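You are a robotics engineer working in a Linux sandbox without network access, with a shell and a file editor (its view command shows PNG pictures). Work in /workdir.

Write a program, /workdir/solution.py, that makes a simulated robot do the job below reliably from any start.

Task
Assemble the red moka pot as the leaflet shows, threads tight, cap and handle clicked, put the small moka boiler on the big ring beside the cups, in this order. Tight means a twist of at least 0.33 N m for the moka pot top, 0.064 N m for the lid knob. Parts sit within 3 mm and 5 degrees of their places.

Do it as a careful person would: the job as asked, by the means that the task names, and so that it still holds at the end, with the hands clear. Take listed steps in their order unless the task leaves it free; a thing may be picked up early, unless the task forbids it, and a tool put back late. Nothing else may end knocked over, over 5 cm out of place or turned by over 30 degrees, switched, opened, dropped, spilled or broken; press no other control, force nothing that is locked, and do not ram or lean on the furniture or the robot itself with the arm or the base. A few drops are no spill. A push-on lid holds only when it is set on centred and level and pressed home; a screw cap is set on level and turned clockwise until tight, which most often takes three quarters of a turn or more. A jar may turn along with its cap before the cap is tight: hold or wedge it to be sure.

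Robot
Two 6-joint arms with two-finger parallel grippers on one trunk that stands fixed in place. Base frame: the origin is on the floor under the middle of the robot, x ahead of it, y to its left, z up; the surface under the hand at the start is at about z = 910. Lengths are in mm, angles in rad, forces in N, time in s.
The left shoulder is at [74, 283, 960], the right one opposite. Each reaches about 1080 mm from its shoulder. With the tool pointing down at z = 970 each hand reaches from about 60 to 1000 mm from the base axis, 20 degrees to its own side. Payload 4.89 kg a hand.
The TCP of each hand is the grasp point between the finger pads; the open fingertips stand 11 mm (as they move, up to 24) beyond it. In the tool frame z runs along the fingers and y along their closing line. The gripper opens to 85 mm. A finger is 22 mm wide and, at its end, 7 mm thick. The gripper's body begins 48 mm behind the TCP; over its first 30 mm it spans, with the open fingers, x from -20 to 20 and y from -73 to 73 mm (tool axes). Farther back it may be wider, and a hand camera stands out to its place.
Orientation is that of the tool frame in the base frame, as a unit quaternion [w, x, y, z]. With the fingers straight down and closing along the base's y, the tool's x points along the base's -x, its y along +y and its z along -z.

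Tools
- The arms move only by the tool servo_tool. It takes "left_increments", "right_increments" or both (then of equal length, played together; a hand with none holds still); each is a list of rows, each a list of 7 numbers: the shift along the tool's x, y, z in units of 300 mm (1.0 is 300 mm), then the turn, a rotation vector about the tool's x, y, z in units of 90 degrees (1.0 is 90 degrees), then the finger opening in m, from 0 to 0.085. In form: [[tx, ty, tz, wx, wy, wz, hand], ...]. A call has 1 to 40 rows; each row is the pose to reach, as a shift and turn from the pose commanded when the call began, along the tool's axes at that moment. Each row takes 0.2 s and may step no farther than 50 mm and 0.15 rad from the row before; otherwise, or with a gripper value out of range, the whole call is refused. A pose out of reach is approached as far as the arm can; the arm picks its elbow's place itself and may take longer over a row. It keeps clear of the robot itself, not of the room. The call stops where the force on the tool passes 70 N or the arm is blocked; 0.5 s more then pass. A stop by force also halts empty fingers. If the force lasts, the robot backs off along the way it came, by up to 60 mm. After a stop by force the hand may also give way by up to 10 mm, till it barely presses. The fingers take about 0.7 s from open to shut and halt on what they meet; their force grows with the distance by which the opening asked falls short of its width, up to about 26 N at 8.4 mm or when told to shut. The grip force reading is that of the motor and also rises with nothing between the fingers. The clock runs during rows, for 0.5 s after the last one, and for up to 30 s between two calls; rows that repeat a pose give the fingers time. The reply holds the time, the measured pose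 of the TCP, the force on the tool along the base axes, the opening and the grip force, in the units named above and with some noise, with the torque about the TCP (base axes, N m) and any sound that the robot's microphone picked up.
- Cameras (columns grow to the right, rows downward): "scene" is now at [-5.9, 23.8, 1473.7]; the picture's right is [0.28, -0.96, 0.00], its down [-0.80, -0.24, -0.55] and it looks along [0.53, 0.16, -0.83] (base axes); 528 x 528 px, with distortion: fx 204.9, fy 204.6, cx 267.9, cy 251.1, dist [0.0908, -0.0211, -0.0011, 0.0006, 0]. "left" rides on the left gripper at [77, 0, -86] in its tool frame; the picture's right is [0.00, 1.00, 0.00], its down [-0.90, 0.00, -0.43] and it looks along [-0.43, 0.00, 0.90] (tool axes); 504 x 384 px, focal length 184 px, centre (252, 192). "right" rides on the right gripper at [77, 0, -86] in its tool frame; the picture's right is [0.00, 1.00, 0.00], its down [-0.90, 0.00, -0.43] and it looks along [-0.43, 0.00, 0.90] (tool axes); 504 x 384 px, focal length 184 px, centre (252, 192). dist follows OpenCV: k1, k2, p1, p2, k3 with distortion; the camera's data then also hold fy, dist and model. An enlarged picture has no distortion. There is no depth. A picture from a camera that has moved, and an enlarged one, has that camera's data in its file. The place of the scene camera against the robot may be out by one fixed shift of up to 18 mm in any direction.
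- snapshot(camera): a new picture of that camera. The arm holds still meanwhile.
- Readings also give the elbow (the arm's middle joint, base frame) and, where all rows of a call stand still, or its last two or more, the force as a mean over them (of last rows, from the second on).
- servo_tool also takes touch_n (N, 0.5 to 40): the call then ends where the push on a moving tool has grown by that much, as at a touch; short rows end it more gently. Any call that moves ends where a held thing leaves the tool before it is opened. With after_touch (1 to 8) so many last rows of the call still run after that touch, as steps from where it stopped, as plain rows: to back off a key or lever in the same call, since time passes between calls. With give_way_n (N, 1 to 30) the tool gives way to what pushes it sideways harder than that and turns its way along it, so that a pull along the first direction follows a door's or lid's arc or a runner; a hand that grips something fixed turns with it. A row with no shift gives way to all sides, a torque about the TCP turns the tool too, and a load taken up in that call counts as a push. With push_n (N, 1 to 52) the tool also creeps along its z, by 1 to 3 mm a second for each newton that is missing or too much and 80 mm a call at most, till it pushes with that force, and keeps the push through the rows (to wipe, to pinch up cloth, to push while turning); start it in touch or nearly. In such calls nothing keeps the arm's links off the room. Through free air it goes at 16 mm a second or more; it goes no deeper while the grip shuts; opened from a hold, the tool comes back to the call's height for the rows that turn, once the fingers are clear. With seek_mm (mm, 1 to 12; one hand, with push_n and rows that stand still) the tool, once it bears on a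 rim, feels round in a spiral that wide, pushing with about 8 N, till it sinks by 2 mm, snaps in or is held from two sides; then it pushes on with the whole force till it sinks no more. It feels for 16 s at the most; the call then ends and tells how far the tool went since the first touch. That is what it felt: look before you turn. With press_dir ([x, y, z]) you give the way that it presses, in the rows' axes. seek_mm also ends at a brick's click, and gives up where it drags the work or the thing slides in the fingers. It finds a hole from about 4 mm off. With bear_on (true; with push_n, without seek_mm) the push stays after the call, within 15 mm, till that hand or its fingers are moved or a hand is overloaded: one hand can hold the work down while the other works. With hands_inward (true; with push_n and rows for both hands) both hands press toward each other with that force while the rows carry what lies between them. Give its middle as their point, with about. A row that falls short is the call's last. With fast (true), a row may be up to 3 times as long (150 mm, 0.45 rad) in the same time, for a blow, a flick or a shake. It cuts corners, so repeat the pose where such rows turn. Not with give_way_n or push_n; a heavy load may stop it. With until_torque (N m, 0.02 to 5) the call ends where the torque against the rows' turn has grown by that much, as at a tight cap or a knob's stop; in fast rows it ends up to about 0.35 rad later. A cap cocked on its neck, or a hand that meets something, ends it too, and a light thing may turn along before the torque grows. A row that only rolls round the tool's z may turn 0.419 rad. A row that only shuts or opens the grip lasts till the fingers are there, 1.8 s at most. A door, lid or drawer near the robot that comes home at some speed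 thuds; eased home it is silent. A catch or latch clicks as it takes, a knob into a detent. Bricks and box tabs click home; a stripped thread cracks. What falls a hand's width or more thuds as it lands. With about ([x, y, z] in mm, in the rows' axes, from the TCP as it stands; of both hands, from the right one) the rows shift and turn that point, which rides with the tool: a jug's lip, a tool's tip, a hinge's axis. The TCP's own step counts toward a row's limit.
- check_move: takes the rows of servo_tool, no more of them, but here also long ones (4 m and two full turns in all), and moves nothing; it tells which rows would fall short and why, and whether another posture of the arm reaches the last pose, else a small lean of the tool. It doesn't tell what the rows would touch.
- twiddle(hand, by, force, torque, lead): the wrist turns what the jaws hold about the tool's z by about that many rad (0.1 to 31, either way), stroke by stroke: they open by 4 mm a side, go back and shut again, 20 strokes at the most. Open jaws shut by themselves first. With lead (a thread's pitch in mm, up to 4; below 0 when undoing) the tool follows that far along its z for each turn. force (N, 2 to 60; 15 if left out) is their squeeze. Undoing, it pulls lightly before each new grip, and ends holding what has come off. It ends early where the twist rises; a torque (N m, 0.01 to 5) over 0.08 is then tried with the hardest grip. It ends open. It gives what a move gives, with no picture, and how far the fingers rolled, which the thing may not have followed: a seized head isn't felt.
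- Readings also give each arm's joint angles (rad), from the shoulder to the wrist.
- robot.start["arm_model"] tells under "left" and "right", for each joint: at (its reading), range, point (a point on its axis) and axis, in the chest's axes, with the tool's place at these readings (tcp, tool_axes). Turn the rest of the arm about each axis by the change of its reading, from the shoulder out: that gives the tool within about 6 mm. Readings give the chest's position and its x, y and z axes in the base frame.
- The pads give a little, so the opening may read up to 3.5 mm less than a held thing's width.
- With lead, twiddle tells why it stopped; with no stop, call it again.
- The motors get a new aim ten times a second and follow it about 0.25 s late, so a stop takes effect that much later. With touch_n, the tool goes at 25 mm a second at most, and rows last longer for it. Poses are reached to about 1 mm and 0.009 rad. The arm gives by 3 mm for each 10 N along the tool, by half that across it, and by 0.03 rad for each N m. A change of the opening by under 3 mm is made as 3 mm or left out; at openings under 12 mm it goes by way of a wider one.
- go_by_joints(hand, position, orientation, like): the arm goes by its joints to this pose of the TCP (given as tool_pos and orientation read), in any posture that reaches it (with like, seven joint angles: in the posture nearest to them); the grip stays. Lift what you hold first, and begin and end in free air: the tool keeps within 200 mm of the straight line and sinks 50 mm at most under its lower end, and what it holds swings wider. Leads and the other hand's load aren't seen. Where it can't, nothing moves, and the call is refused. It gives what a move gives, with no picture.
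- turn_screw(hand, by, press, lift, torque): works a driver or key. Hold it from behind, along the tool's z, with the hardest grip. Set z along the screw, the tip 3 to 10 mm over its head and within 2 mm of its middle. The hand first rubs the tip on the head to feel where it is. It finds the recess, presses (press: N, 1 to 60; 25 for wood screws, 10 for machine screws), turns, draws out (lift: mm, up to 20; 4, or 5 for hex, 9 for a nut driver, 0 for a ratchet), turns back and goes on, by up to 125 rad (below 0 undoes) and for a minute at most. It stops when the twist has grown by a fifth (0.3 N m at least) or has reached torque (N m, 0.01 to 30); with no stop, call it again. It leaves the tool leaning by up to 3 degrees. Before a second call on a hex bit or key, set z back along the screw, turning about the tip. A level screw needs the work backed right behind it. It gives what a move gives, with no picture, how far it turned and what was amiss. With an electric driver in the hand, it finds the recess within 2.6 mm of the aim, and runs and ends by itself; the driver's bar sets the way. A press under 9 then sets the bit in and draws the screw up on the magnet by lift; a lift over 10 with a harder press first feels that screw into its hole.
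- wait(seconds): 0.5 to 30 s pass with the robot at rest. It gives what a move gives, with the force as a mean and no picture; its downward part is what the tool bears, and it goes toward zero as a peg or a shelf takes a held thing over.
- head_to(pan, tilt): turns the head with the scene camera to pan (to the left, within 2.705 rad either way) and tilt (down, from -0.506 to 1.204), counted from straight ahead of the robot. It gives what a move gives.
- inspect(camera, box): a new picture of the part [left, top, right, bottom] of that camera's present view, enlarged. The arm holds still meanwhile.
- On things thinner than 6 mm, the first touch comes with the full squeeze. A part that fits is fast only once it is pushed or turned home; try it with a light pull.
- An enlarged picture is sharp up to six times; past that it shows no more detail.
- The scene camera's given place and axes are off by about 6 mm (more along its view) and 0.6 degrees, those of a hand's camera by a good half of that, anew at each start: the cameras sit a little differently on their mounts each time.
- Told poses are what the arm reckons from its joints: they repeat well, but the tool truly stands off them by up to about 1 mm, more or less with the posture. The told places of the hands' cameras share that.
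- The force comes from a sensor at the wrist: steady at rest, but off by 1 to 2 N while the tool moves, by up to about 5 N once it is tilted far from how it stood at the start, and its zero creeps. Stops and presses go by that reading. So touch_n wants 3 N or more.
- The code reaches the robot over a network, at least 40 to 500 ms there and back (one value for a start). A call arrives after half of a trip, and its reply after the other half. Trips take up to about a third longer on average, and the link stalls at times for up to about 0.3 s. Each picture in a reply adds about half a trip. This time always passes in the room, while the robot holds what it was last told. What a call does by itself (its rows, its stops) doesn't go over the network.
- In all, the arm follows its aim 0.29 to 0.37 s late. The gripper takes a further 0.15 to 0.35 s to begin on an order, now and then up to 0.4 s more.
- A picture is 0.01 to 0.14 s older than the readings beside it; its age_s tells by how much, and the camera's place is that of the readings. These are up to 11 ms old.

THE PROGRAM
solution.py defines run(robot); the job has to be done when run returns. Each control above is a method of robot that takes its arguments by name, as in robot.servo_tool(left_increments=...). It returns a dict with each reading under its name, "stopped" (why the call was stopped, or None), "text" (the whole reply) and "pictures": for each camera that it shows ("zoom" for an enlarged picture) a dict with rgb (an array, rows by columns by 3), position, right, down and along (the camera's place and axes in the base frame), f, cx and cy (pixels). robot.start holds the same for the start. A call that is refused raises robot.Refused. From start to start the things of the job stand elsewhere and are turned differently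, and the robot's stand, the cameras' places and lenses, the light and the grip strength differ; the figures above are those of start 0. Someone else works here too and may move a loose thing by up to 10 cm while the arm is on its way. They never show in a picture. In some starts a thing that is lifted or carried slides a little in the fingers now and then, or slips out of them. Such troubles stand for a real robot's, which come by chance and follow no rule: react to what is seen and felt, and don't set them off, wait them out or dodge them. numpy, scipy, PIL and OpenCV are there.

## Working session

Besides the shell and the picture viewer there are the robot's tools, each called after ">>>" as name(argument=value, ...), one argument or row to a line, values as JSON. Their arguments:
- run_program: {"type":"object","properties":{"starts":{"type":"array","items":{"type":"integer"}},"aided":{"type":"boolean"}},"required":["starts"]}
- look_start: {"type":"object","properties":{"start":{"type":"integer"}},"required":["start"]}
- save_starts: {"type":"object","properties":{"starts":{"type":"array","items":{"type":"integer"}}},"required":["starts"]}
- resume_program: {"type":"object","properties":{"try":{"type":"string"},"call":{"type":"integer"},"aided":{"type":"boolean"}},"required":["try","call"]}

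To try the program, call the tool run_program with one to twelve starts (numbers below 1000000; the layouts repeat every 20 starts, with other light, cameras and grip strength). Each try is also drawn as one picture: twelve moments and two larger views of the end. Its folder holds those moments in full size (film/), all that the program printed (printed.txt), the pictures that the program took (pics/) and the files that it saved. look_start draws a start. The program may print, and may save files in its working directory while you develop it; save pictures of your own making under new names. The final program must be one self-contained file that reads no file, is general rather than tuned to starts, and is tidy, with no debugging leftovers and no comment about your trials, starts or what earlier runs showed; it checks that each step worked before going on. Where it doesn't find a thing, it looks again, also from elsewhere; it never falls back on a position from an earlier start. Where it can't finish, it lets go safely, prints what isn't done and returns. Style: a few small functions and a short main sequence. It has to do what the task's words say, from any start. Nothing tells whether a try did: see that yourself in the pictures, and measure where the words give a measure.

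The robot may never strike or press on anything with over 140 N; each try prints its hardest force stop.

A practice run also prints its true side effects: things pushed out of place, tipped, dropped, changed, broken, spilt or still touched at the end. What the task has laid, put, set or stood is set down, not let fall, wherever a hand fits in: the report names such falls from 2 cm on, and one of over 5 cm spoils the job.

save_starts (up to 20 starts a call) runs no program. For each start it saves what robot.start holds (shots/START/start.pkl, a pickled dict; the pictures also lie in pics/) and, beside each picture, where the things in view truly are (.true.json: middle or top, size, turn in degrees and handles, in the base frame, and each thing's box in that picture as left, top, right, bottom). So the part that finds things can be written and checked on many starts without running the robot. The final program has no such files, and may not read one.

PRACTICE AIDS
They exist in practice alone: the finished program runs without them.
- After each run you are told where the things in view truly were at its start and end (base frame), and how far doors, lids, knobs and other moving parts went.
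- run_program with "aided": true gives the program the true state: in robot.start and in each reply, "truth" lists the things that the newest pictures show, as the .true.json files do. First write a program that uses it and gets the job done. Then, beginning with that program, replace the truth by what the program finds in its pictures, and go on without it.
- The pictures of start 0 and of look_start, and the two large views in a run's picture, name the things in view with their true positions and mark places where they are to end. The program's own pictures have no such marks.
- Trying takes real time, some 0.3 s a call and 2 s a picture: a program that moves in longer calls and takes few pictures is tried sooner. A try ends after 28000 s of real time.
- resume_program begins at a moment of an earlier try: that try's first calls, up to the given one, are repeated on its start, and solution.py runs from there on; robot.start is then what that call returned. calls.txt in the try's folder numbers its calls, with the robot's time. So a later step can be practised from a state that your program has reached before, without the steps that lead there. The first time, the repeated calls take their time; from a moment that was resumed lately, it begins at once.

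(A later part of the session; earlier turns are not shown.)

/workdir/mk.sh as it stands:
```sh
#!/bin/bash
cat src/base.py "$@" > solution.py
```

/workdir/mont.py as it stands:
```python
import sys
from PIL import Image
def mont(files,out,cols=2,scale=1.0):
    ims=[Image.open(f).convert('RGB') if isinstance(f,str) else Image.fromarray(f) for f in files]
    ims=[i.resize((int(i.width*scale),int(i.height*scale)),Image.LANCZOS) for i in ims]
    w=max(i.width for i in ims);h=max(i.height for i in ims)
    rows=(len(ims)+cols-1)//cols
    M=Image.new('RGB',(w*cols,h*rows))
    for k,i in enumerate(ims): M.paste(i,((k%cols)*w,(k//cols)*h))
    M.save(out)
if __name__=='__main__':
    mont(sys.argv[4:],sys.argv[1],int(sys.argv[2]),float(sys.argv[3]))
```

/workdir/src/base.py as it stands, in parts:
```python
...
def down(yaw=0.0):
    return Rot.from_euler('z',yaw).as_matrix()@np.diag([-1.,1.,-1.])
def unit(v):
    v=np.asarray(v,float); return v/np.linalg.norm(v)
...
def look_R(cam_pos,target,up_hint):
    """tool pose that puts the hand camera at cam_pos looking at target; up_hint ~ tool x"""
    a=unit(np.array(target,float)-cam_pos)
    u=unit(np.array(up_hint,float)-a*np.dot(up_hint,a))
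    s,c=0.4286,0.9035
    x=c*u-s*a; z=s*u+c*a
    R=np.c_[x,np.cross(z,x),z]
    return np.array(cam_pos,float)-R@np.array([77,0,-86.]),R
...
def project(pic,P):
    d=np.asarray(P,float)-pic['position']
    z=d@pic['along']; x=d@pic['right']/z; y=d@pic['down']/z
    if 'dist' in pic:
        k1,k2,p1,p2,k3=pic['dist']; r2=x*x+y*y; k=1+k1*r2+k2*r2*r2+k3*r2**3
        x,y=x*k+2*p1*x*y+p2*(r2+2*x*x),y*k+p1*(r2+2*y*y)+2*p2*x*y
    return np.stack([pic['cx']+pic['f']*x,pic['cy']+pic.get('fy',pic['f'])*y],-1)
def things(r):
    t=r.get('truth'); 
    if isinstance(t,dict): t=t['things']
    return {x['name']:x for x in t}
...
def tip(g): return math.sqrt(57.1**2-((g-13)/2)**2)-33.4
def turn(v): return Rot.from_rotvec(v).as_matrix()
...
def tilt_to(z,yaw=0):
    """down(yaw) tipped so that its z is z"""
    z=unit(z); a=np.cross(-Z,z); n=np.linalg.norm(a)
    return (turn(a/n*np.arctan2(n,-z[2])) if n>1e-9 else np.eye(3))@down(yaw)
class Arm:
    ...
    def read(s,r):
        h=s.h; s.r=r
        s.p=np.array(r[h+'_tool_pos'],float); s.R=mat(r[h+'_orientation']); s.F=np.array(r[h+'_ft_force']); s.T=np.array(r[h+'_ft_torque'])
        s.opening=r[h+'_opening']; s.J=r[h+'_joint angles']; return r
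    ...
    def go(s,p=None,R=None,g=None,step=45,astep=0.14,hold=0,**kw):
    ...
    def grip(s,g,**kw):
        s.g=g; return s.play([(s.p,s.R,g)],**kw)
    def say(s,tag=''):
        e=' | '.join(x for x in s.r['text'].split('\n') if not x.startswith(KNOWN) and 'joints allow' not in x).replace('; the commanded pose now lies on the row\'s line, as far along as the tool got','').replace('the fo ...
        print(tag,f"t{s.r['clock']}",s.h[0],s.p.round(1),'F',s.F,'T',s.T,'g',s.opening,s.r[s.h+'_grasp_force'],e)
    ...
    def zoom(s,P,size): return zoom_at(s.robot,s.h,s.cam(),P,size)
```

View /tmp/m.png

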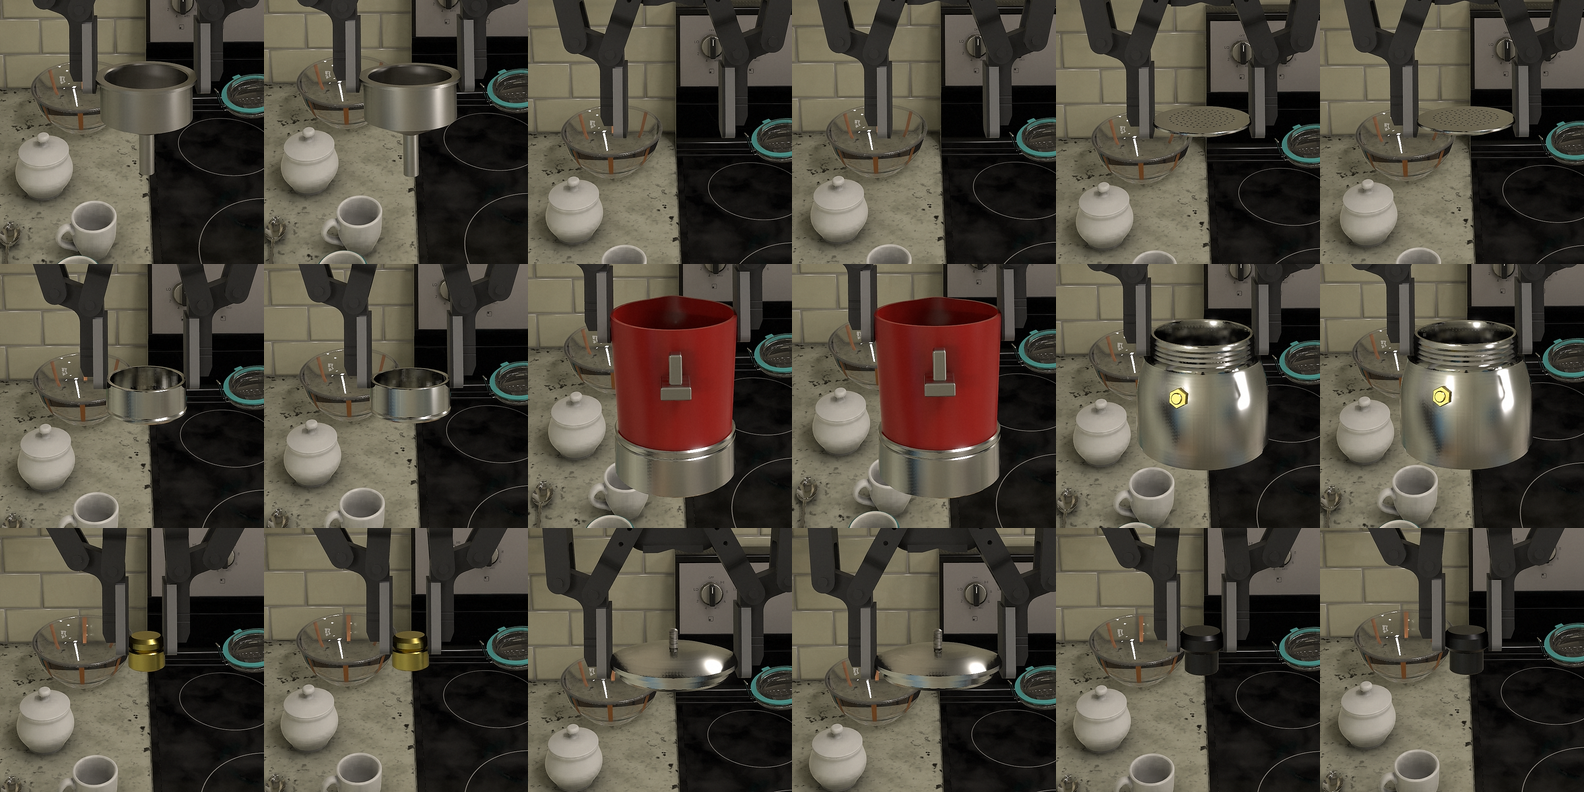

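```bash
cd /workdir; cat runs/008_start0/pics/002_zoom.json; echo; cat > devlib.py <<'E'
import sys,json,glob; sys.path.insert(0,'/workdir/src')
import numpy as np
from PIL import Image
from mont import mont
def load(f):
    d=json.load(open(f[:-4]+'.json')); d={k:(np.array(v) if isinstance(v,list) else v) for k,v in d.items()}
    d['rgb']=np.array(Image.open(f).convert('RGB')); return d
def zooms(run): return [load(f) for f in sorted(glob.glob(glob.glob(f'/workdir/runs/{run:03d}_*')[0]+'/pics/*_zoom.png'))]
E
cat > cal1.py <<'E'
from devlib import *
from base import *
from scipy.optimize import least_squares
import itertools,time
P=zooms(8)
def axes(p): return np.c_[p['right'],p['down'],p['along']]
def corrected(p,c):
    A=axes(p); B=A@turn(c[3:6])
    return dict(p,position=p['position']+A@c[:3],right=B[:,0],down=B[:,1],along=B[:,2],f=p['f']*(1+(c[7] if len(c)>7 else 0)))
def on_plane(p,q,z):
    d=np.c_[(q[:,0]-p['cx'])/p['f'],(q[:,1]-p['cy'])/p['f'],np.ones(len(q))]@axes(p).T
    return p['position']+d*((z-p['position'][2])/d[:,2])[:,None]
def ortho(p,x0,y0,n,m,res,z):
    G=np.stack(np.broadcast_arrays(x0+res*np.arange(n)[:,None],y0+res*np.arange(m)[None,:],z),-1)
    q=project(p,G).astype(np.float32)-0.5
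    ok=(q[...,0]>0)&(q[...,0]<503)&(q[...,1]>0)&(q[...,1]<383)
    return cv2.remap(p['rgb'],q[...,0],q[...,1],cv2.INTER_CUBIC),ok
def matches(a,b,c):
    x0,y0,res=c[0]-350,c[1]-350,1.0
    (A,oa),(B,ob)=[ortho(p,x0,y0,700,700,res,910.) for p in (a,b)]
    A,B=[np.log(cv2.cvtColor(I,cv2.COLOR_RGB2GRAY).astype(np.float32)+20) for I in (A,B)]
    A,B=[cv2.GaussianBlur(I,(0,0),0.8)-cv2.GaussianBlur(I,(0,0),6) for I in (A,B)]
    ok=cv2.erode((oa&ob).astype(np.uint8),np.ones((51,51),np.uint8),borderValue=0)
    pts=cv2.goodFeaturesToTrack(A,250,0.01,14,mask=ok,blockSize=11); out=[]
    if pts is None: return np.zeros((0,2)),np.zeros((0,2))
    for u,v in pts[:,0].astype(int):
        S=cv2.matchTemplate(B[v-25:v+26,u-25:u+26],A[v-10:v+11,u-10:u+11],cv2.TM_CCOEFF_NORMED)
        j,i=np.unravel_index(S.argmax(),S.shape)
        if S[j,i]>0.88 and 0<i<30 and 0<j<30:
            par=lambda l,m,r:0.5*(l-r)/(l-2*m+r)
            out.append([x0+v,y0+u,x0+v+j-15+par(*S[j-1:j+2,i]),y0+u+i-15+par(*S[j,i-1:i+2])])
    o=np.array(out).reshape(-1,4); f=lambda X:np.c_[X,np.full(len(X),910.)]
    return project(a,f(o[:,:2])),project(b,f(o[:,2:]))
for name,V,c in (('left',P[:8],(500,400)),('right',P[8:16],(480,0))):
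    M={(i,j):matches(V[i],V[j],c) for i,j in itertools.combinations(range(8),2)}
    print(name,{k:len(v[0]) for k,v in M.items()})
    for sub,free in (((0,1,2),0),((3,4,5),0),((0,1,2,3,4,5),0),((0,1,2,3,4,5,6,7),0),((0,1,2,3,4,5,6,7),1),((0,1,2,3,4,5,6,7),2),((0,1,6,7),1)):
        def res(x):
            C={i:corrected(V[i],x if free==2 else x[:7]) for i in sub}; h=910+(x[6] if free else 0)
            return np.concatenate([(on_plane(C[i],M[i,j][0],h)-on_plane(C[j],M[i,j][1],h))[:,:2].ravel() for i,j in itertools.combinations(sub,2)])
        x=np.zeros(8)
        for s in (3,1,0.4): x=least_squares(res,x,loss='cauchy',f_scale=s,x_scale=[1,1,1,.003,.003,.003,1,.003]).x
        r=res(x); print(sub,free,x[:3],np.degrees(x[3:6]),x[6].round(2),x[7].round(4),'med',np.median(abs(r)).round(2),(abs(r)<1).mean().round(2))
E
python3 cal1.py
```

```text
{"position": [422.7, 399.8, 1316.0], "right": [-0.0034, 1.0, -0.0003], "down": [0.9043, 0.0032, 0.427], "along": [0.427, 0.0012, -0.9043], "f": 327.2, "cx": 252.0, "cy": 340.7, "age_s": 0.013}
left {(0, 1): 96, (0, 2): 99, (0, 3): 50, (0, 4): 40, (0, 5): 35, (0, 6): 83, (0, 7): 86, (1, 2): 98, (1, 3): 51, (1, 4): 39, (1, 5): 41, (1, 6): 59, (1, 7): 68, (2, 3): 52, (2, 4): 34, (2, 5): 32, (2, 6): 66, (2, 7): 65, (3, 4): 25, (3, 5): 26, (3, 6): 39, (3, 7): 36, (4, 5): 12, (4, 6): 37, (4, 7): 38, (5, 6): 22, (5, 7): 28, (6, 7): 51}
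(0, 1, 2) 0 [ -0.15 -76.43 284.04] [-0.49 -1.02  2.1 ] 0.0 0.0 med 0.23 0.73
(3, 4, 5) 0 [  0.19 -40.94 263.88] [ 26.87 -49.67 -18.71] 0.0 0.0 med 0.1 1.0
(0, 1, 2, 3, 4, 5) 0 [13.92  0.59 -2.09] [-0.14 -5.12 10.16] 0.0 0.0 med 0.19 0.79
(0, 1, 2, 3, 4, 5, 6, 7) 0 [-0.88 -0.45 -2.79] [-0.15 -0.42  0.36] 0.0 0.0 med 0.3 0.79
(0, 1, 2, 3, 4, 5, 6, 7) 1 [-0.94 -0.81 -2.64] [-0.17 -0.41  0.33] -0.89 0.0 med 0.28 0.81
(0, 1, 2, 3, 4, 5, 6, 7) 2 [-0.94 -0.84 -2.57] [-0.19 -0.41  0.33] -0.91 -0.0009 med 0.28 0.81
(0, 1, 6, 7) 1 [ 0.12 -0.69 -6.02] [-0.28 -0.53  0.3 ] -1.07 0.0 med 0.17 0.86
right {(0, 1): 77, (0, 2): 77, (0, 3): 40, (0, 4): 53, (0, 5): 27, (0, 6): 84, (0, 7): 82, (1, 2): 71, (1, 3): 42, (1, 4): 37, (1, 5): 46, (1, 6): 41, (1, 7): 56, (2, 3): 34, (2, 4): 41, (2, 5): 18, (2, 6): 52, (2, 7): 66, (3, 4): 35, (3, 5): 16, (3, 6): 31, (3, 7): 40, (4, 5): 12, (4, 6): 43, (4, 7): 36, (5, 6): 24, (5, 7): 22, (6, 7): 48}
(0, 1, 2) 0 [  -0.65 -105.21  399.79] [ 23.42 -54.86  -6.19] 0.0 0.0 med 0.46 0.99
(3, 4, 5) 0 [ -0.31 -41.9  264.  ] [63.84  8.29 10.78] 0.0 0.0 med 0.18 0.9
(0, 1, 2, 3, 4, 5) 0 [-4.12 -0.82  4.36] [-0.17  0.26 -1.07] 0.0 0.0 med 0.22 0.79
(0, 1, 2, 3, 4, 5, 6, 7) 0 [-2.44 -0.87  3.75] [-0.19 -0.31  0.17] 0.0 0.0 med 0.21 0.81
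(0, 1, 2, 3, 4, 5, 6, 7) 1 [-2.37 -0.68  3.8 ] [-0.17 -0.34  0.22] 0.49 0.0 med 0.19 0.82
(0, 1, 2, 3, 4, 5, 6, 7) 2 [-2.37 -0.63  3.74] [-0.16 -0.33  0.22] 0.5 0.001 med 0.19 0.82
(0, 1, 6, 7) 1 [-2.39 -0.65  3.76] [-0.16 -0.32  0.18] 0.46 0.0 med 0.15 0.85
```

```bash
cd /workdir; cat > src/t5.py <<'E'
def run(robot):
    L=Arm(robot,'left'); Rr=Arm(robot,'right'); T=things(robot.start)
    Rr.go([450,-350,1300])
    for a,n,w,depth in ((L,'rubber gasket',54,8),(L,'coffee pad',37,9),(L,'moka pot funnel',54,8),(L,'filter disc',53,8),(L,'sieve insert',43,7),(L,'moka pot top',66,15),(Rr,'splash cap',20,7),(Rr,'moka pot lid',68,23.5),(Rr,'lid knob',24,8)):
        o=Rr if a is L else L; s=1 if a is L else -1
        c=np.array(T[n]['centre']); top=T[n]['foot_top_z'][1]; yaw=0
        if n=='moka pot top': c[:2]+=7*np.array([np.cos(np.radians(19)),np.sin(np.radians(19))]); yaw=np.radians(19)
        if n=='coffee pad': top-=5
        g=min(85,w+14); p=np.array([c[0],c[1],top-depth+tip(w)])
        a.go([*p[:2],1100],down(yaw),g=g); a.go(p+Z*12,down(yaw)); a.go(p,step=10)
        if 'gasket' in n:
            for x in (50,47,44):
                a.grip(x); a.say(n)
            a.zoom(c,70)
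        elif 'pad' in n:
            for x in (38,35):
                a.grip(x); a.say(n)
        else: a.grip(w-10)
        a.go([*p[:2],1100]); 
        H=np.array([520,0,1200.])
        for zz,d,up in (([0,-s,-1],[0,-s,1],[1,0,0]),([0,-s,-0.4],[0,-s,0.2],[-1,0,0])):
            a.go(H,tilt_to(zz,s*np.pi/2))
            q=a.p+a.R[:,2]*(tip(w)-depth+T[n]['size'][2]/2)
            o.go(*look_R(q+unit(d)*(230 if 'top' in n else 190),q,[-1,0,0]),g=85,hold=1)
            o.zoom(q,max(T[n]['size'])*1.3)
        o.go([450,-s*330,1300],down())
        a.go([*p[:2],1100],down(yaw)); a.say('  back'); a.go(p+Z*8); a.go(p-Z*1,step=3,touch_n=3); a.grip(g); a.go([*p[:2],1100])
        if n=='moka pot top': a.go([450,450,1300],down())
E
./mk.sh src/t5.py
```

```text
(no output)
```

>>> run_program(
  starts=[0],
  aided=true,
)

```text
start 0: the program ran to its end; ended at 289 s after 159 calls; force stops 0; side effects: none; picture: runs/009_start0/film.png
truly, at the start (base frame, mm): small moka boiler middle [510.0, 81.0, 939.0], turned -110.0 degrees; moka pot funnel middle [510.0, 247.0, 944.0], turned -165.0 degrees; sieve insert middle [381.0, 521.0, 918.0], turned 60.0 degrees; coffee pad middle [558.0, 404.0, 921.0], turned -91.0 degrees; rubber gasket middle [406.0, 381.0, 929.0], turned -90.0 degrees; filter disc middle [406.0, 281.0, 928.0], turned -90.0 degrees; moka pot lid middle [520.0, -54.0, 930.0], turned -67.0 degrees; moka pot top middle [371.0, 111.0, 950.0], turned -161.0 degrees; splash cap middle [378.0, -41.0, 926.0], turned 20.0 degrees; moka pot handle middle [406.0, -89.0, 926.0], turned -86.0 degrees; lid knob middle [458.0, -157.0, 928.0], turned -13.0 degrees; big ring beside the cups top [745.0, -195.0, 912.0], turned -90.0 degrees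; long beech board middle [451.0, 331.0, 924.0], turned -90.0 degrees; saucer middle [680.0, 260.0, 918.0], turned -90.0 degrees; short beech board middle [459.0, -99.0, 914.0], turned -86.0 degrees; saucer middle [700.0, 400.0, 918.0], turned -90.0 degrees
truly, at the end (base frame, mm): small moka boiler middle [510.0, 81.0, 939.0], turned -110.0 degrees; moka pot funnel middle [512.0, 247.0, 944.0], turned -168.0 degrees; sieve insert middle [382.0, 521.0, 918.0], turned 60.0 degrees; coffee pad middle [559.0, 405.0, 921.0], turned -93.0 degrees; rubber gasket middle [408.0, 382.0, 929.0], turned -90.0 degrees; filter disc middle [407.0, 281.0, 928.0], turned -90.0 degrees; moka pot lid middle [521.0, -53.0, 930.0], turned -61.0 degrees; moka pot top middle [374.0, 112.0, 950.0], turned -161.0 degrees; splash cap middle [379.0, -41.0, 926.0], turned 20.0 degrees; moka pot handle middle [406.0, -89.0, 926.0], turned -86.0 degrees; lid knob middle [458.0, -157.0, 928.0], turned -12.0 degrees; big ring beside the cups top [745.0, -195.0, 912.0], turned -90.0 degrees; short beech board middle [459.0, -99.0, 914.0], turned -86.0 degrees; oven mode dial middle [325.0, -230.0, 802.0], turned to 0.0 degrees (shut 0.0, open 270.0); espresso cup middle [645.0, 80.0, 938.0], turned 150.0 degrees; moka pot leaflet middle [441.0, -502.0, 1043.0], turned -98.0 degrees
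truly, parts that move: kitchen scale tare button slides from 0 (shut) to 2 (open) mm: -0 at the start, -0 to -0 on the way, -0 at the end; top cutlery unit drawer slides from 0 (shut) to 475 (open) mm: 0 at the start, 0 to 0 on the way, 0 at the end; pantry cupboard drawer slides from 0 (shut) to 475 (open) mm: 0 at the start, 0 to 0 on the way, 0 at the end; oven mode dial turns from 0 (shut) to 270 (open) degrees: 0 at the start, 0 to 0 on the way, 0 at the end
rubber gasket t8.4 l [405.3 381.1 944. ] F [-0.2 -0.2 -0.2] T [ 0.04 -0.04  0.  ] g 50.7 0.4 
rubber gasket t9.9 l [405.2 381.1 944.1] F [-0.4 -0.4 -0.1] T [ 0.06 -0.07  0.01] g 47.2 0.7 
rubber gasket t11.3 l [405.8 381.3 944.1] F [ 0.  -0.4  0.4] T [ 0.05 -0.02  0.01] g 44.5 1.0 
  back t29.9 l [ 404.9  381.6 1100. ] F [-0.3 -0.2 -0.9] T [ 0.04 -0.08  0.  ] g 44.5 0.7 
coffee pad t42.5 l [557.4 404.2 941.5] F [-0.4 -0.9  0.1] T [ 0.13 -0.06  0.03] g 38.2 0.0 
coffee pad t44.2 l [557.3 404.2 941.5] F [-0.4 -0.9  0.1] T [ 0.13 -0.06  0.03] g 36.7 2.8 
  back t62.8 l [ 559.3  403.8 1099.4] F [-0.2 -0.7  0.4] T [ 0.1  -0.05  0.01] g 36.7 2.9 
  back t93.4 l [ 510.3  246.8 1099.9] F [ 0.1 -0.4 -0.4] T [0.08 0.   0.  ] g 53.0 21.2 
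  back t123.9 l [ 406.7  281.9 1101.4] F [-0.2 -0.2  0. ] T [ 0.02 -0.05  0.01] g 52.6 20.7 
  back t155.1 l [ 380.5  519.6 1098.4] F [ 0.  -0.6 -0.9] T [ 0.09 -0.03 -0.01] g 42.5 20.6 
  back t186.2 l [ 378.6  112.8 1100.5] F [ 0.4 -0.6 -1.5] T [0.09 0.04 0.01] g 66.7 23.4 
  back t220.1 r [ 377.4  -41.3 1100.5] F [0.9 0.2 0. ] T [-0.02  0.1   0.02] g 19.5 22.2 
  back t251.1 r [ 520.8  -54.7 1099.5] F [ 0.3  0.1 -0.6] T [-0.04  0.03  0.03] g 67.1 25.0 
  back t281.8 r [ 458.6 -156.8 1099.1] F [ 0.4  0.1 -0.1] T [-0.01  0.05  0.  ] g 23.8 22.2
```

```bash
cd /workdir; R=$(ls -d runs/* | tail -1); python3 mont.py /tmp/m.png 4 0.75 $(ls $R/pics/*_zoom.png)
```

```text
(no output)
```

View /tmp/m.png

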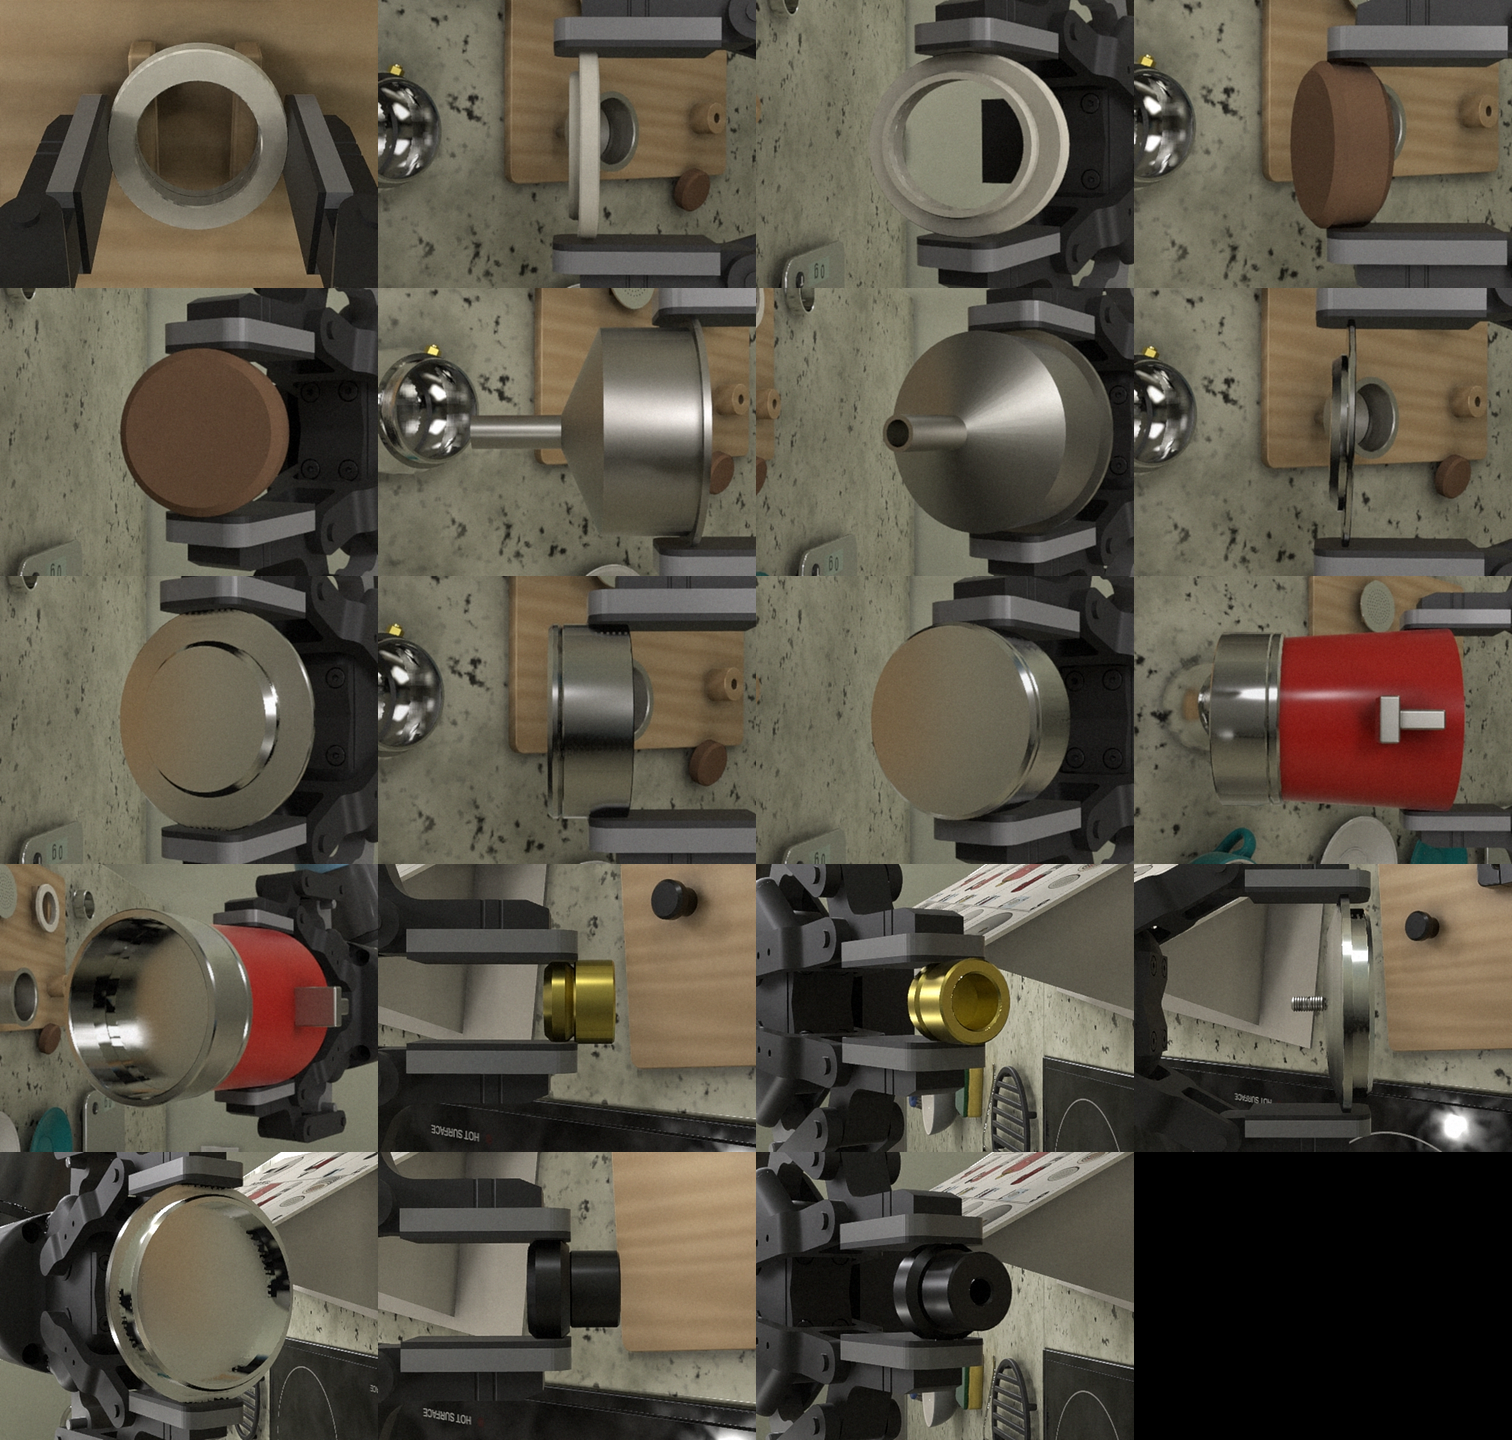

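```bash
cd /workdir; cat > prof.py <<'E'
from devlib import *
from base import *
P=zooms(9)[1:]
CAL={'left':np.r_[-0.9,-0.7,-2.7,np.radians([-.16,-.41,.33])],'right':np.r_[-2.4,-.7,3.8,np.radians([-.17,-.33,.2])]}
def axes(p): return np.c_[p['right'],p['down'],p['along']]
def corrected(p,c):
    A=axes(p); B=A@turn(c[3:6])
    return dict(p,position=p['position']+A@c[:3],right=B[:,0],down=B[:,1],along=B[:,2])
ims=[]
for k,(n,s) in enumerate((('gasket',1),('pad',1),('funnel',1),('filter',1),('sieve',1),('top',1),('cap',-1),('lid',-1),('knob',-1))):
    if n=='pad': continue
    p=corrected(P[2*k],CAL['right' if s>0 else 'left'])
    ax=unit([0,-s,-1]); H=np.array([520,0,1200.]); sc=10 if n!='top' else 5
    u=np.arange(-5,400/sc-5,1/sc); v=np.arange(0,400/sc,1/sc)
    if n=='funnel': sc=6.5; u=np.arange(0,400/sc,1/sc); v=np.arange(0,400/sc,1/sc)
    if n=='top': u=np.arange(-10,400/sc-10,1/sc); v=np.arange(-2,90,1/sc)
    G=H+v[:,None,None]*ax+u[None,:,None]*np.array([1.,0,0])
    q=project(p,G).astype(np.float32)-.5
    im=cv2.remap(p['rgb'],q[...,0],q[...,1],cv2.INTER_CUBIC)
    im=(255*(im/255.)**0.7).astype(np.uint8)
    for t in range(-10,100,5):
        y=int((t-v[0])*sc); x=int((t-u[0])*sc)
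        if 0<=y<im.shape[0]: im[y,::4]=(0,255,255); cv2.putText(im,str(t),(0,y),0,.35,(255,255,0))
        if 0<=x<im.shape[1]: im[::4,x]=(0,255,255); cv2.putText(im,str(t),(x,10),0,.35,(255,255,0))
    ims.append(im)
mont(ims,'/tmp/m.png',4)
E
python3 prof.py
```

```text
(no output)
```

View /tmp/m.png

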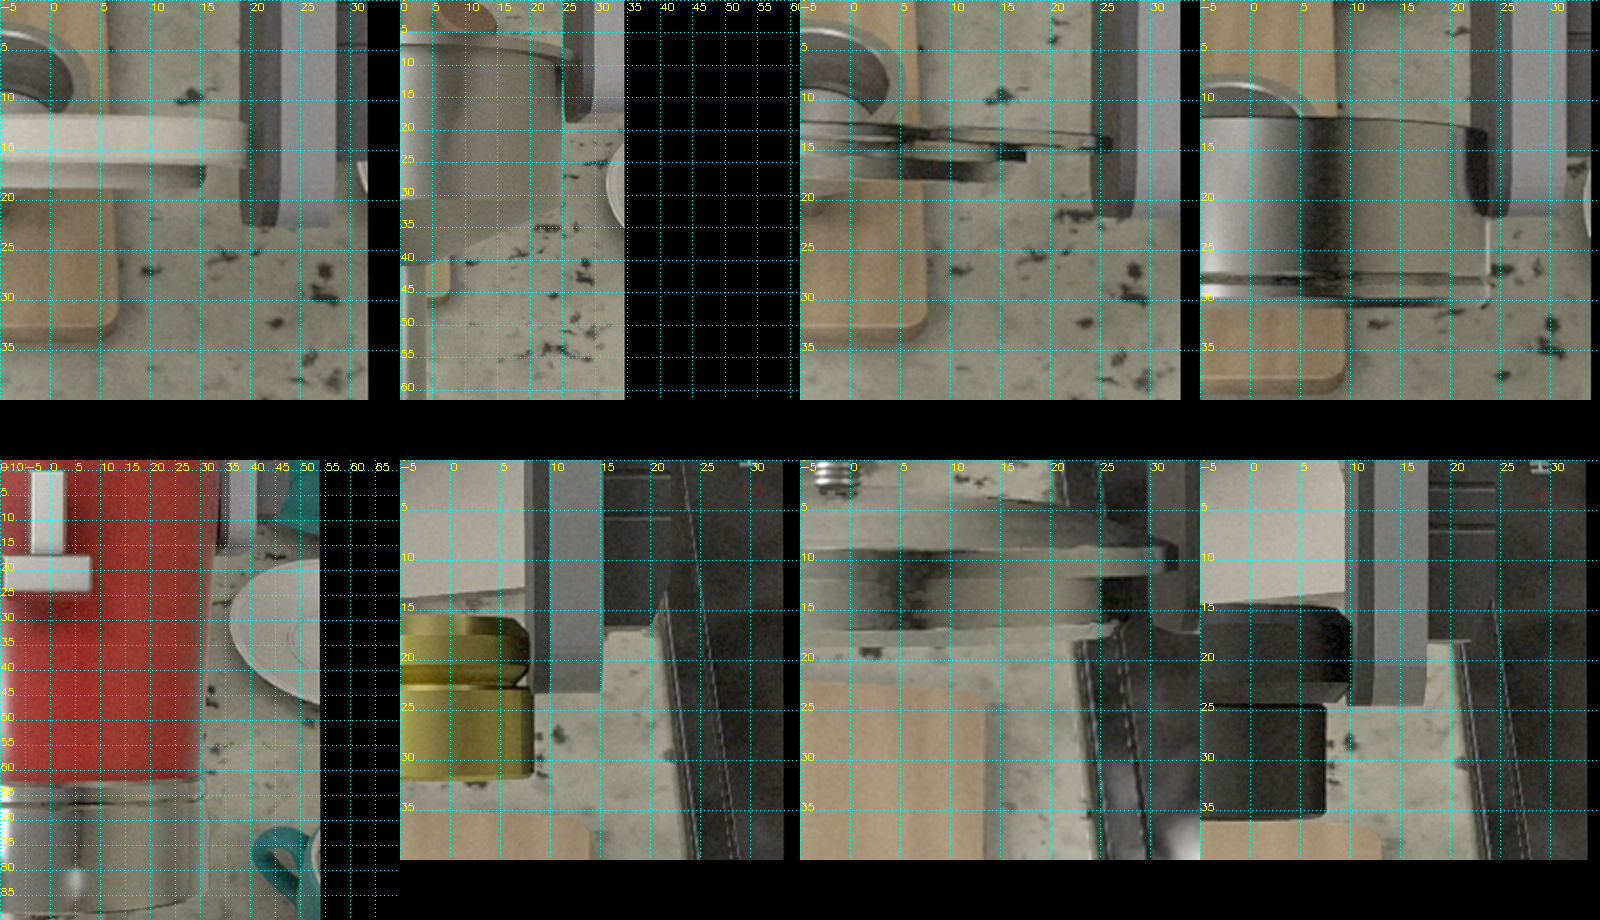

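```bash
cd /workdir; cat > src/vision.py <<'E'
def frame_of(axis,hint=(1.,0,0)):
    """Right-handed frame whose z is axis and whose x lies toward hint."""
    z=unit(axis); x=np.asarray(hint,float)-z*np.dot(hint,z)
    if np.linalg.norm(x)<1e-3: x=np.cross(z,(0,1.,0))
    x=unit(x); return np.c_[x,np.cross(z,x),z]

class View:
    def __init__(s,pic,mount=np.zeros(6),hand=None):
        A=np.c_[pic['right'],pic['down'],pic['along']]
        s.pic=pic; s.rgb=pic['rgb']; s.eye=pic['position']+A@mount[:3]; s.axes=A@turn(mount[3:6])
        s.f=pic['f']; s.centre=np.array([pic['cx'],pic['cy']])-0.5; s.hand=hand; s.maps={}
    def project(s,P):
        d=(P-s.eye)@s.axes
        return d[...,:2]/np.maximum(d[...,2:],1)*s.f+s.centre
    def on_plane(s,uv,z):
        d=np.concatenate([(uv-s.centre)/s.f,np.ones_like(uv[...,:1])],-1)@s.axes.T
        return s.eye+d*(z-s.eye[2])/d[...,2:]
    def sees(s,P,margin=2):
        uv=s.project(P)
        return ((uv>=margin)&(uv<=np.array(s.rgb.shape[1::-1])-1-margin)).all(-1)
    def scale(s,P): return s.f/((P-s.eye)@s.axes[:,2])
    def sample(s,image,P):
        return cv2.remap(image,s.project(P).astype(np.float32),None,cv2.INTER_LINEAR)
    def edges(s,blur):
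        if not s.maps:
            I=cv2.GaussianBlur(np.log(s.rgb.astype(np.float32)+30),(0,0),0.9)
            gx,gy=cv2.Sobel(I,-1,1,0)/8,cv2.Sobel(I,-1,0,1)/8
            c=((gx+1j*gy)**2).mean(-1); m=np.sqrt(abs(c)); a=np.angle(c)/2
            v,u=np.indices(m.shape,np.float32); du,dv=np.cos(a),np.sin(a)
            l,r=(cv2.remap(m,u+k*du,v+k*dv,cv2.INTER_LINEAR) for k in (-1,1))
            noise=np.percentile(m,30)
            w=np.clip((m-2.5*noise)/(m+2*noise+0.008),0,1)*(m>=l)*(m>r)/np.maximum(abs(du),abs(dv))
            k=0.5*(l-r)/np.minimum(l-2*m+r,-1e-9); on=w>0
            u,v,e=(u+k*du)[on],(v+k*dv)[on],(w*np.exp(2j*a))[on]
            E=np.zeros(m.shape,np.complex64)
            for i in (0,1):
                for j in (0,1):
                    x,y=np.floor(u)+i,np.floor(v)+j
                    np.add.at(E,(np.clip(y,0,m.shape[0]-1).astype(int),np.clip(x,0,m.shape[1]-1).astype(int)),e*(1-abs(u-x))*(1-abs(v-y)))
            E[:2]=E[-2:]=E[:,:2]=E[:,-2:]=0
            s.maps[0]=np.dstack([E.real,E.imag])
        blur=round(1.4**round(math.log(max(blur,0.75),1.4)),2)
        if blur not in s.maps:
            E=cv2.GaussianBlur(s.maps[0],(0,0),blur)*np.float32(math.hypot(blur,0.4)*2.5)
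            s.maps[blur]=E/np.maximum(1,np.linalg.norm(E,axis=-1,keepdims=True))
        return s.maps[blur]

class Shape:
    """Solid of revolution; section: (radius, height, weight of the edge there)."""
    def __init__(s,section):
        s.section=np.array(section,float); s.radius,s.height=s.section[:,:2].max(0)
        m=np.zeros((int(s.height*4)+3,int(s.radius*4)+3),np.uint8)
        cv2.fillPoly(m,[np.round((s.section[:,:2]*4+[0,1])*16).astype(np.int32)],1,shift=4)
        s.solid=cv2.erode(m,np.ones((3,3),np.uint8)).astype(bool)
    def outline(s,eye,n=48):
        """points, tangents, weights of the edges that an eye (in the part's frame) sees"""
        P,T,W=[],[],[]
        a=np.linspace(0,2*np.pi,n,endpoint=False); ring=np.c_[np.cos(a),np.sin(a),0*a]
        for r,z,w in s.section[s.section[:,2]>0]:
            P.append(r*ring+z*Z); T.append(np.cross(Z,ring)); W.append(np.full(n,w*r/s.radius))
        rho,az=math.hypot(*eye[:2]),math.atan2(eye[1],eye[0])
        for (r0,z0,_),(r1,z1,_) in zip(s.section,s.section[1:]):
            c=(r0+(r1-r0)/(z1-z0)*(eye[2]-z0))/max(rho,1e-6) if z1>z0+3 else 2
            if abs(c)<0.95:
                length=math.hypot(r1-r0,z1-z0); k=max(1,round(length*n/(6*s.radius))); t=(np.arange(k)[:,None]+0.5)/k
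                for b in (az+math.acos(c),az-math.acos(c)):
                    d=np.array([math.cos(b),math.sin(b),0]); A,B=r0*d+z0*Z,r1*d+z1*Z
                    P.append(A+t*(B-A)); T.append(np.tile((B-A)/length,(k,1))); W.append(np.ones(k))
        P,T,W=map(np.concatenate,(P,T,W))
        d=eye-P; d/=np.linalg.norm(d,axis=1,keepdims=True)
        Q=P[:,None]+d[:,None]*(1+np.linspace(0,1,48)**2*math.hypot(2*s.radius,s.height))[:,None]
        i=np.clip((Q[...,2]*4+1.5).astype(int),0,s.solid.shape[0]-1); j=np.minimum((np.hypot(Q[...,0],Q[...,1])*4+0.5).astype(int),s.solid.shape[1]-1)
        seen=~s.solid[i,j].any(1)
        return P[seen],T[seen],W[seen]

def behind_fingers(view,P):
    if view.hand is None: return np.zeros(len(P),bool)
    p,R,g=view.hand
    a,d=(view.eye-p)@R,(P-view.eye)@R; hidden=np.zeros(len(P),bool)
    for lo,hi in (([-12,g/2-0.3,-70],[12,g/2+16,tip(g)+1]),([-12,-g/2-16,-70],[12,-g/2+0.3,tip(g)+1])):
        t=np.sort(np.stack([(np.array(lo)-a)/d,(np.array(hi)-a)/d]),0)
        hidden|=t[0].max(1)<np.minimum(t[1].min(1),1)
    return hidden

def edge_model(shape,view,pos,R,n=48,keep=None):
    P,T,W=shape.outline((view.eye-pos)@R,n)
    if keep is not None: ok=keep(P); P,T,W=P[ok],T[ok],W[ok]
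    P,T=P@R.T,T@R.T
    ok=view.sees(pos+P)&~behind_fingers(view,pos+P); P,T,W=P[ok],T[ok],W[ok]
    t=view.project(pos+P+T)-view.project(pos+P); t=t[:,0]+1j*t[:,1]
    e=-(t/np.maximum(abs(t),1e-9))**2; W=W*np.minimum(1,abs(t)/view.scale(pos))
    return P,(np.c_[e.real,e.imag]*W[:,None]).astype(np.float32),W.sum()

def fit(shape,views,pos,R,spread,blur=2.0,fine=0.1,rounds=14,n=48,count=240,keep=None,basis=np.eye(6),pivot=None):
    """spread: standard deviations of the shift (mm) and the turn (rad) along basis."""
    rng=np.random.default_rng(0); mid=(shape.height*0.7 if pivot is None else pivot)*Z
    pos=np.array(pos,float); spread=np.array(spread,float); C=np.diag(spread**2); prior=np.zeros(6)
    for k,b in enumerate(np.r_[np.geomspace(blur,fine,rounds),[fine]*4]):
        if k%3==0: models=[edge_model(shape,v,pos,R,n,keep) for v in views]; R0=R
        X=rng.multivariate_normal(np.zeros(6),C,count*(4 if k==0 else 1),method='eigh'); X[0]=0
        D=X@basis.T; Rs=turn(D[:,3:]); o=R@mid
        score=np.zeros(len(X)); total=sum(m[2] for m in models)
        if total<=0: return pos,R,0.
        for v,(P,E,_) in zip(views,models):
            if len(P):
                Q=(P@R0.T.T@R.T-o)@Rs.transpose(0,2,1)+(pos+o+D[:,:3])[:,None]
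                score+=v.sample(v.edges(b*v.scale(pos)),Q).reshape(len(X),-1)@E.ravel()/total
        best=X[np.argsort(-score+0.004*(((X+prior)/np.maximum(spread,1e-9))**2).sum(1))[:count//10]]
        w=np.linspace(2,0.2,len(best)); m=w@best/w.sum(); prior+=m
        C=0.35*C+0.65*(best*w[:,None]).T@best/w.sum()*(0.8)+0*C if 0 else 0.3*C+0.7*(np.cov(best.T,aweights=w)+0.5*np.outer(m,m))
        d=basis@m; R=turn(d[3:])@R; pos=pos+o+d[:3]-R@mid
    return pos,R,float(score[0])

SHAPES=dict(
 boiler=Shape([(0,0,0),(35,0,.5),(35,14,0),(34,26,0),(32.3,36,0),(30.3,44,.5),(28,45,0),(28,56,0),(27.3,58,1),(25.3,58,1),(25.3,44,0),(32,14,0),(32,3,0),(0,3,0)]),
 funnel=Shape([(0,0,0),(4,0,1),(4,20,0),(24.7,30,1),(24.7,50.5,0),(27,50.5,0),(27,52,1),(22.4,52,1),(22.4,34,0),(18,30,0),(0,22,0)]),
 sieve=Shape([(0,0,0),(21.5,0,.5),(21.5,17,1),(19.5,17,1),(19.5,2,.5),(0,2,0)]),
 pad=Shape([(0,0,0),(17,0,0),(18.5,1.5,1),(18.5,11.5,1),(17,13,.5),(0,13,0)]),
 gasket=Shape([(18,0,.5),(21.5,0,0),(21.5,2,0),(27,2,.7),(27,6,1),(18,6,1)]),
 filter=Shape([(0,0,0),(17.5,0,1),(17.5,3,0),(26.5,3,.5),(26.5,4.6,1),(0,4.6,0)]),
 top=Shape([(29,0,0),(31.5,0,.5),(31.5,22,0),(30.5,23,1),(33.4,81,1),(31.6,81,1),(28.5,26,0),(6,26,0),(5,72,1),(0,72,0),(0,20,0),(29,20,0)]),
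 cap=Shape([(6.5,0,1),(10,0,1),(10,9,.5),(9,9.5,0),(10,11,0),(10,14,1),(8,16,1),(0,16,0),(0,11,0),(6.5,11,0)]),
 lid=Shape([(0,0,0),(29.5,0,.5),(29.5,6.5,0),(34,6.5,.7),(34,9,1),(20,13,0),(2.5,14.5,0),(2.5,24,2),(0,24,0)]),
 knob=Shape([(0,0,0),(9.5,0,1),(9.5,11,0),(12,13,1),(12,19.3,1),(10.3,21,1),(0,21,0)]),
)
E
cat >> devlib.py <<'E'
import cv2
CAL0={'left':np.r_[-0.9,-0.7,-2.7,np.radians([-.16,-.41,.33])],'right':np.r_[-2.4,-.7,3.8,np.radians([-.17,-.33,.2])]}
def src(*names):
    g={}
    exec('\n'.join(open(f'/workdir/src/{n}.py').read() for n in names),g); return g
def overlay(G,shape,v,pos,R,n=96,keep=None,up=1):
    im=cv2.resize((255*(v.rgb/255.)**0.75).astype(np.uint8),None,fx=up,fy=up,interpolation=cv2.INTER_CUBIC)
    P,E,_=G['edge_model'](shape,v,pos,R,n,keep)
    for q in (v.project(pos+P)+.5)*up-.5: cv2.circle(im,(int(round(q[0])),int(round(q[1]))),1,(0,255,0),-1)
    return im
E
cat > fit1.py <<'E'
from devlib import *
import time
G=src('base','vision'); globals().update(G)
P=zooms(6); ims=[]
for n,idx,c,h in (('boiler',(0,1),(509,83,910),'left'),('top',(2,3),(378,113,910),'left'),('funnel',(4,5),(510,247,918),'left'),('sieve',(6,7),(381,521,910),'left'),('gasket',(10,),(406,381,926),'left'),('filter',(12,),(406,281,926),'left'),('lid',(14,15),(520,-54,918),'right'),('cap',(16,17),(378,-41,918),'right'),('knob',(20,21),(458,-157,918),'right')):
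    V=[View(P[i],CAL0[h]) for i in idx]; t=time.time()
    pos,R,sc=fit(SHAPES[n],V,np.array(c)+[3,-2,2],np.eye(3),[4,4,4,.1,.1,0])
    print(n,pos,pos-c,np.degrees(R[:2,2]),round(sc,2),round(time.time()-t,2))
    ims+=[overlay(G,SHAPES[n],v,pos,R) for v in V]
mont(ims,'/tmp/m.png',4,0.8)
E
python3 fit1.py
```

```text
boiler [516.55  80.32 906.4 ] [ 7.55 -2.68 -3.6 ] [-6.15 -0.24] 0.4 0.35
top [373.21 113.07 909.09] [-4.79  0.07 -0.91] [ 0.44 -0.21] 0.46 0.33
funnel [508.56 246.64 916.71] [-1.44 -0.36 -1.29] [-0.   -0.13] 0.34 0.35
sieve [379.66 520.27 909.77] [-1.34 -0.73 -0.23] [0.82 1.15] 0.47 0.37
gasket [405.02 379.91 924.86] [-0.98 -1.09 -1.14] [-0.46  0.12] 0.43 0.18
filter [407.3  277.77 923.49] [ 1.3  -3.23 -2.51] [ 0.36 -0.03] 0.47 0.16
lid [518.97 -53.08 917.61] [-1.03  0.92 -0.39] [ 0.07 -0.29] 0.46 0.31
cap [377.08 -40.31 917.72] [-0.92  0.69 -0.28] [0.02 1.17] 0.4 0.37
knob [ 457.28 -156.7   917.71] [-0.72  0.3  -0.29] [ 0.11 -0.28] 0.43 0.39
```

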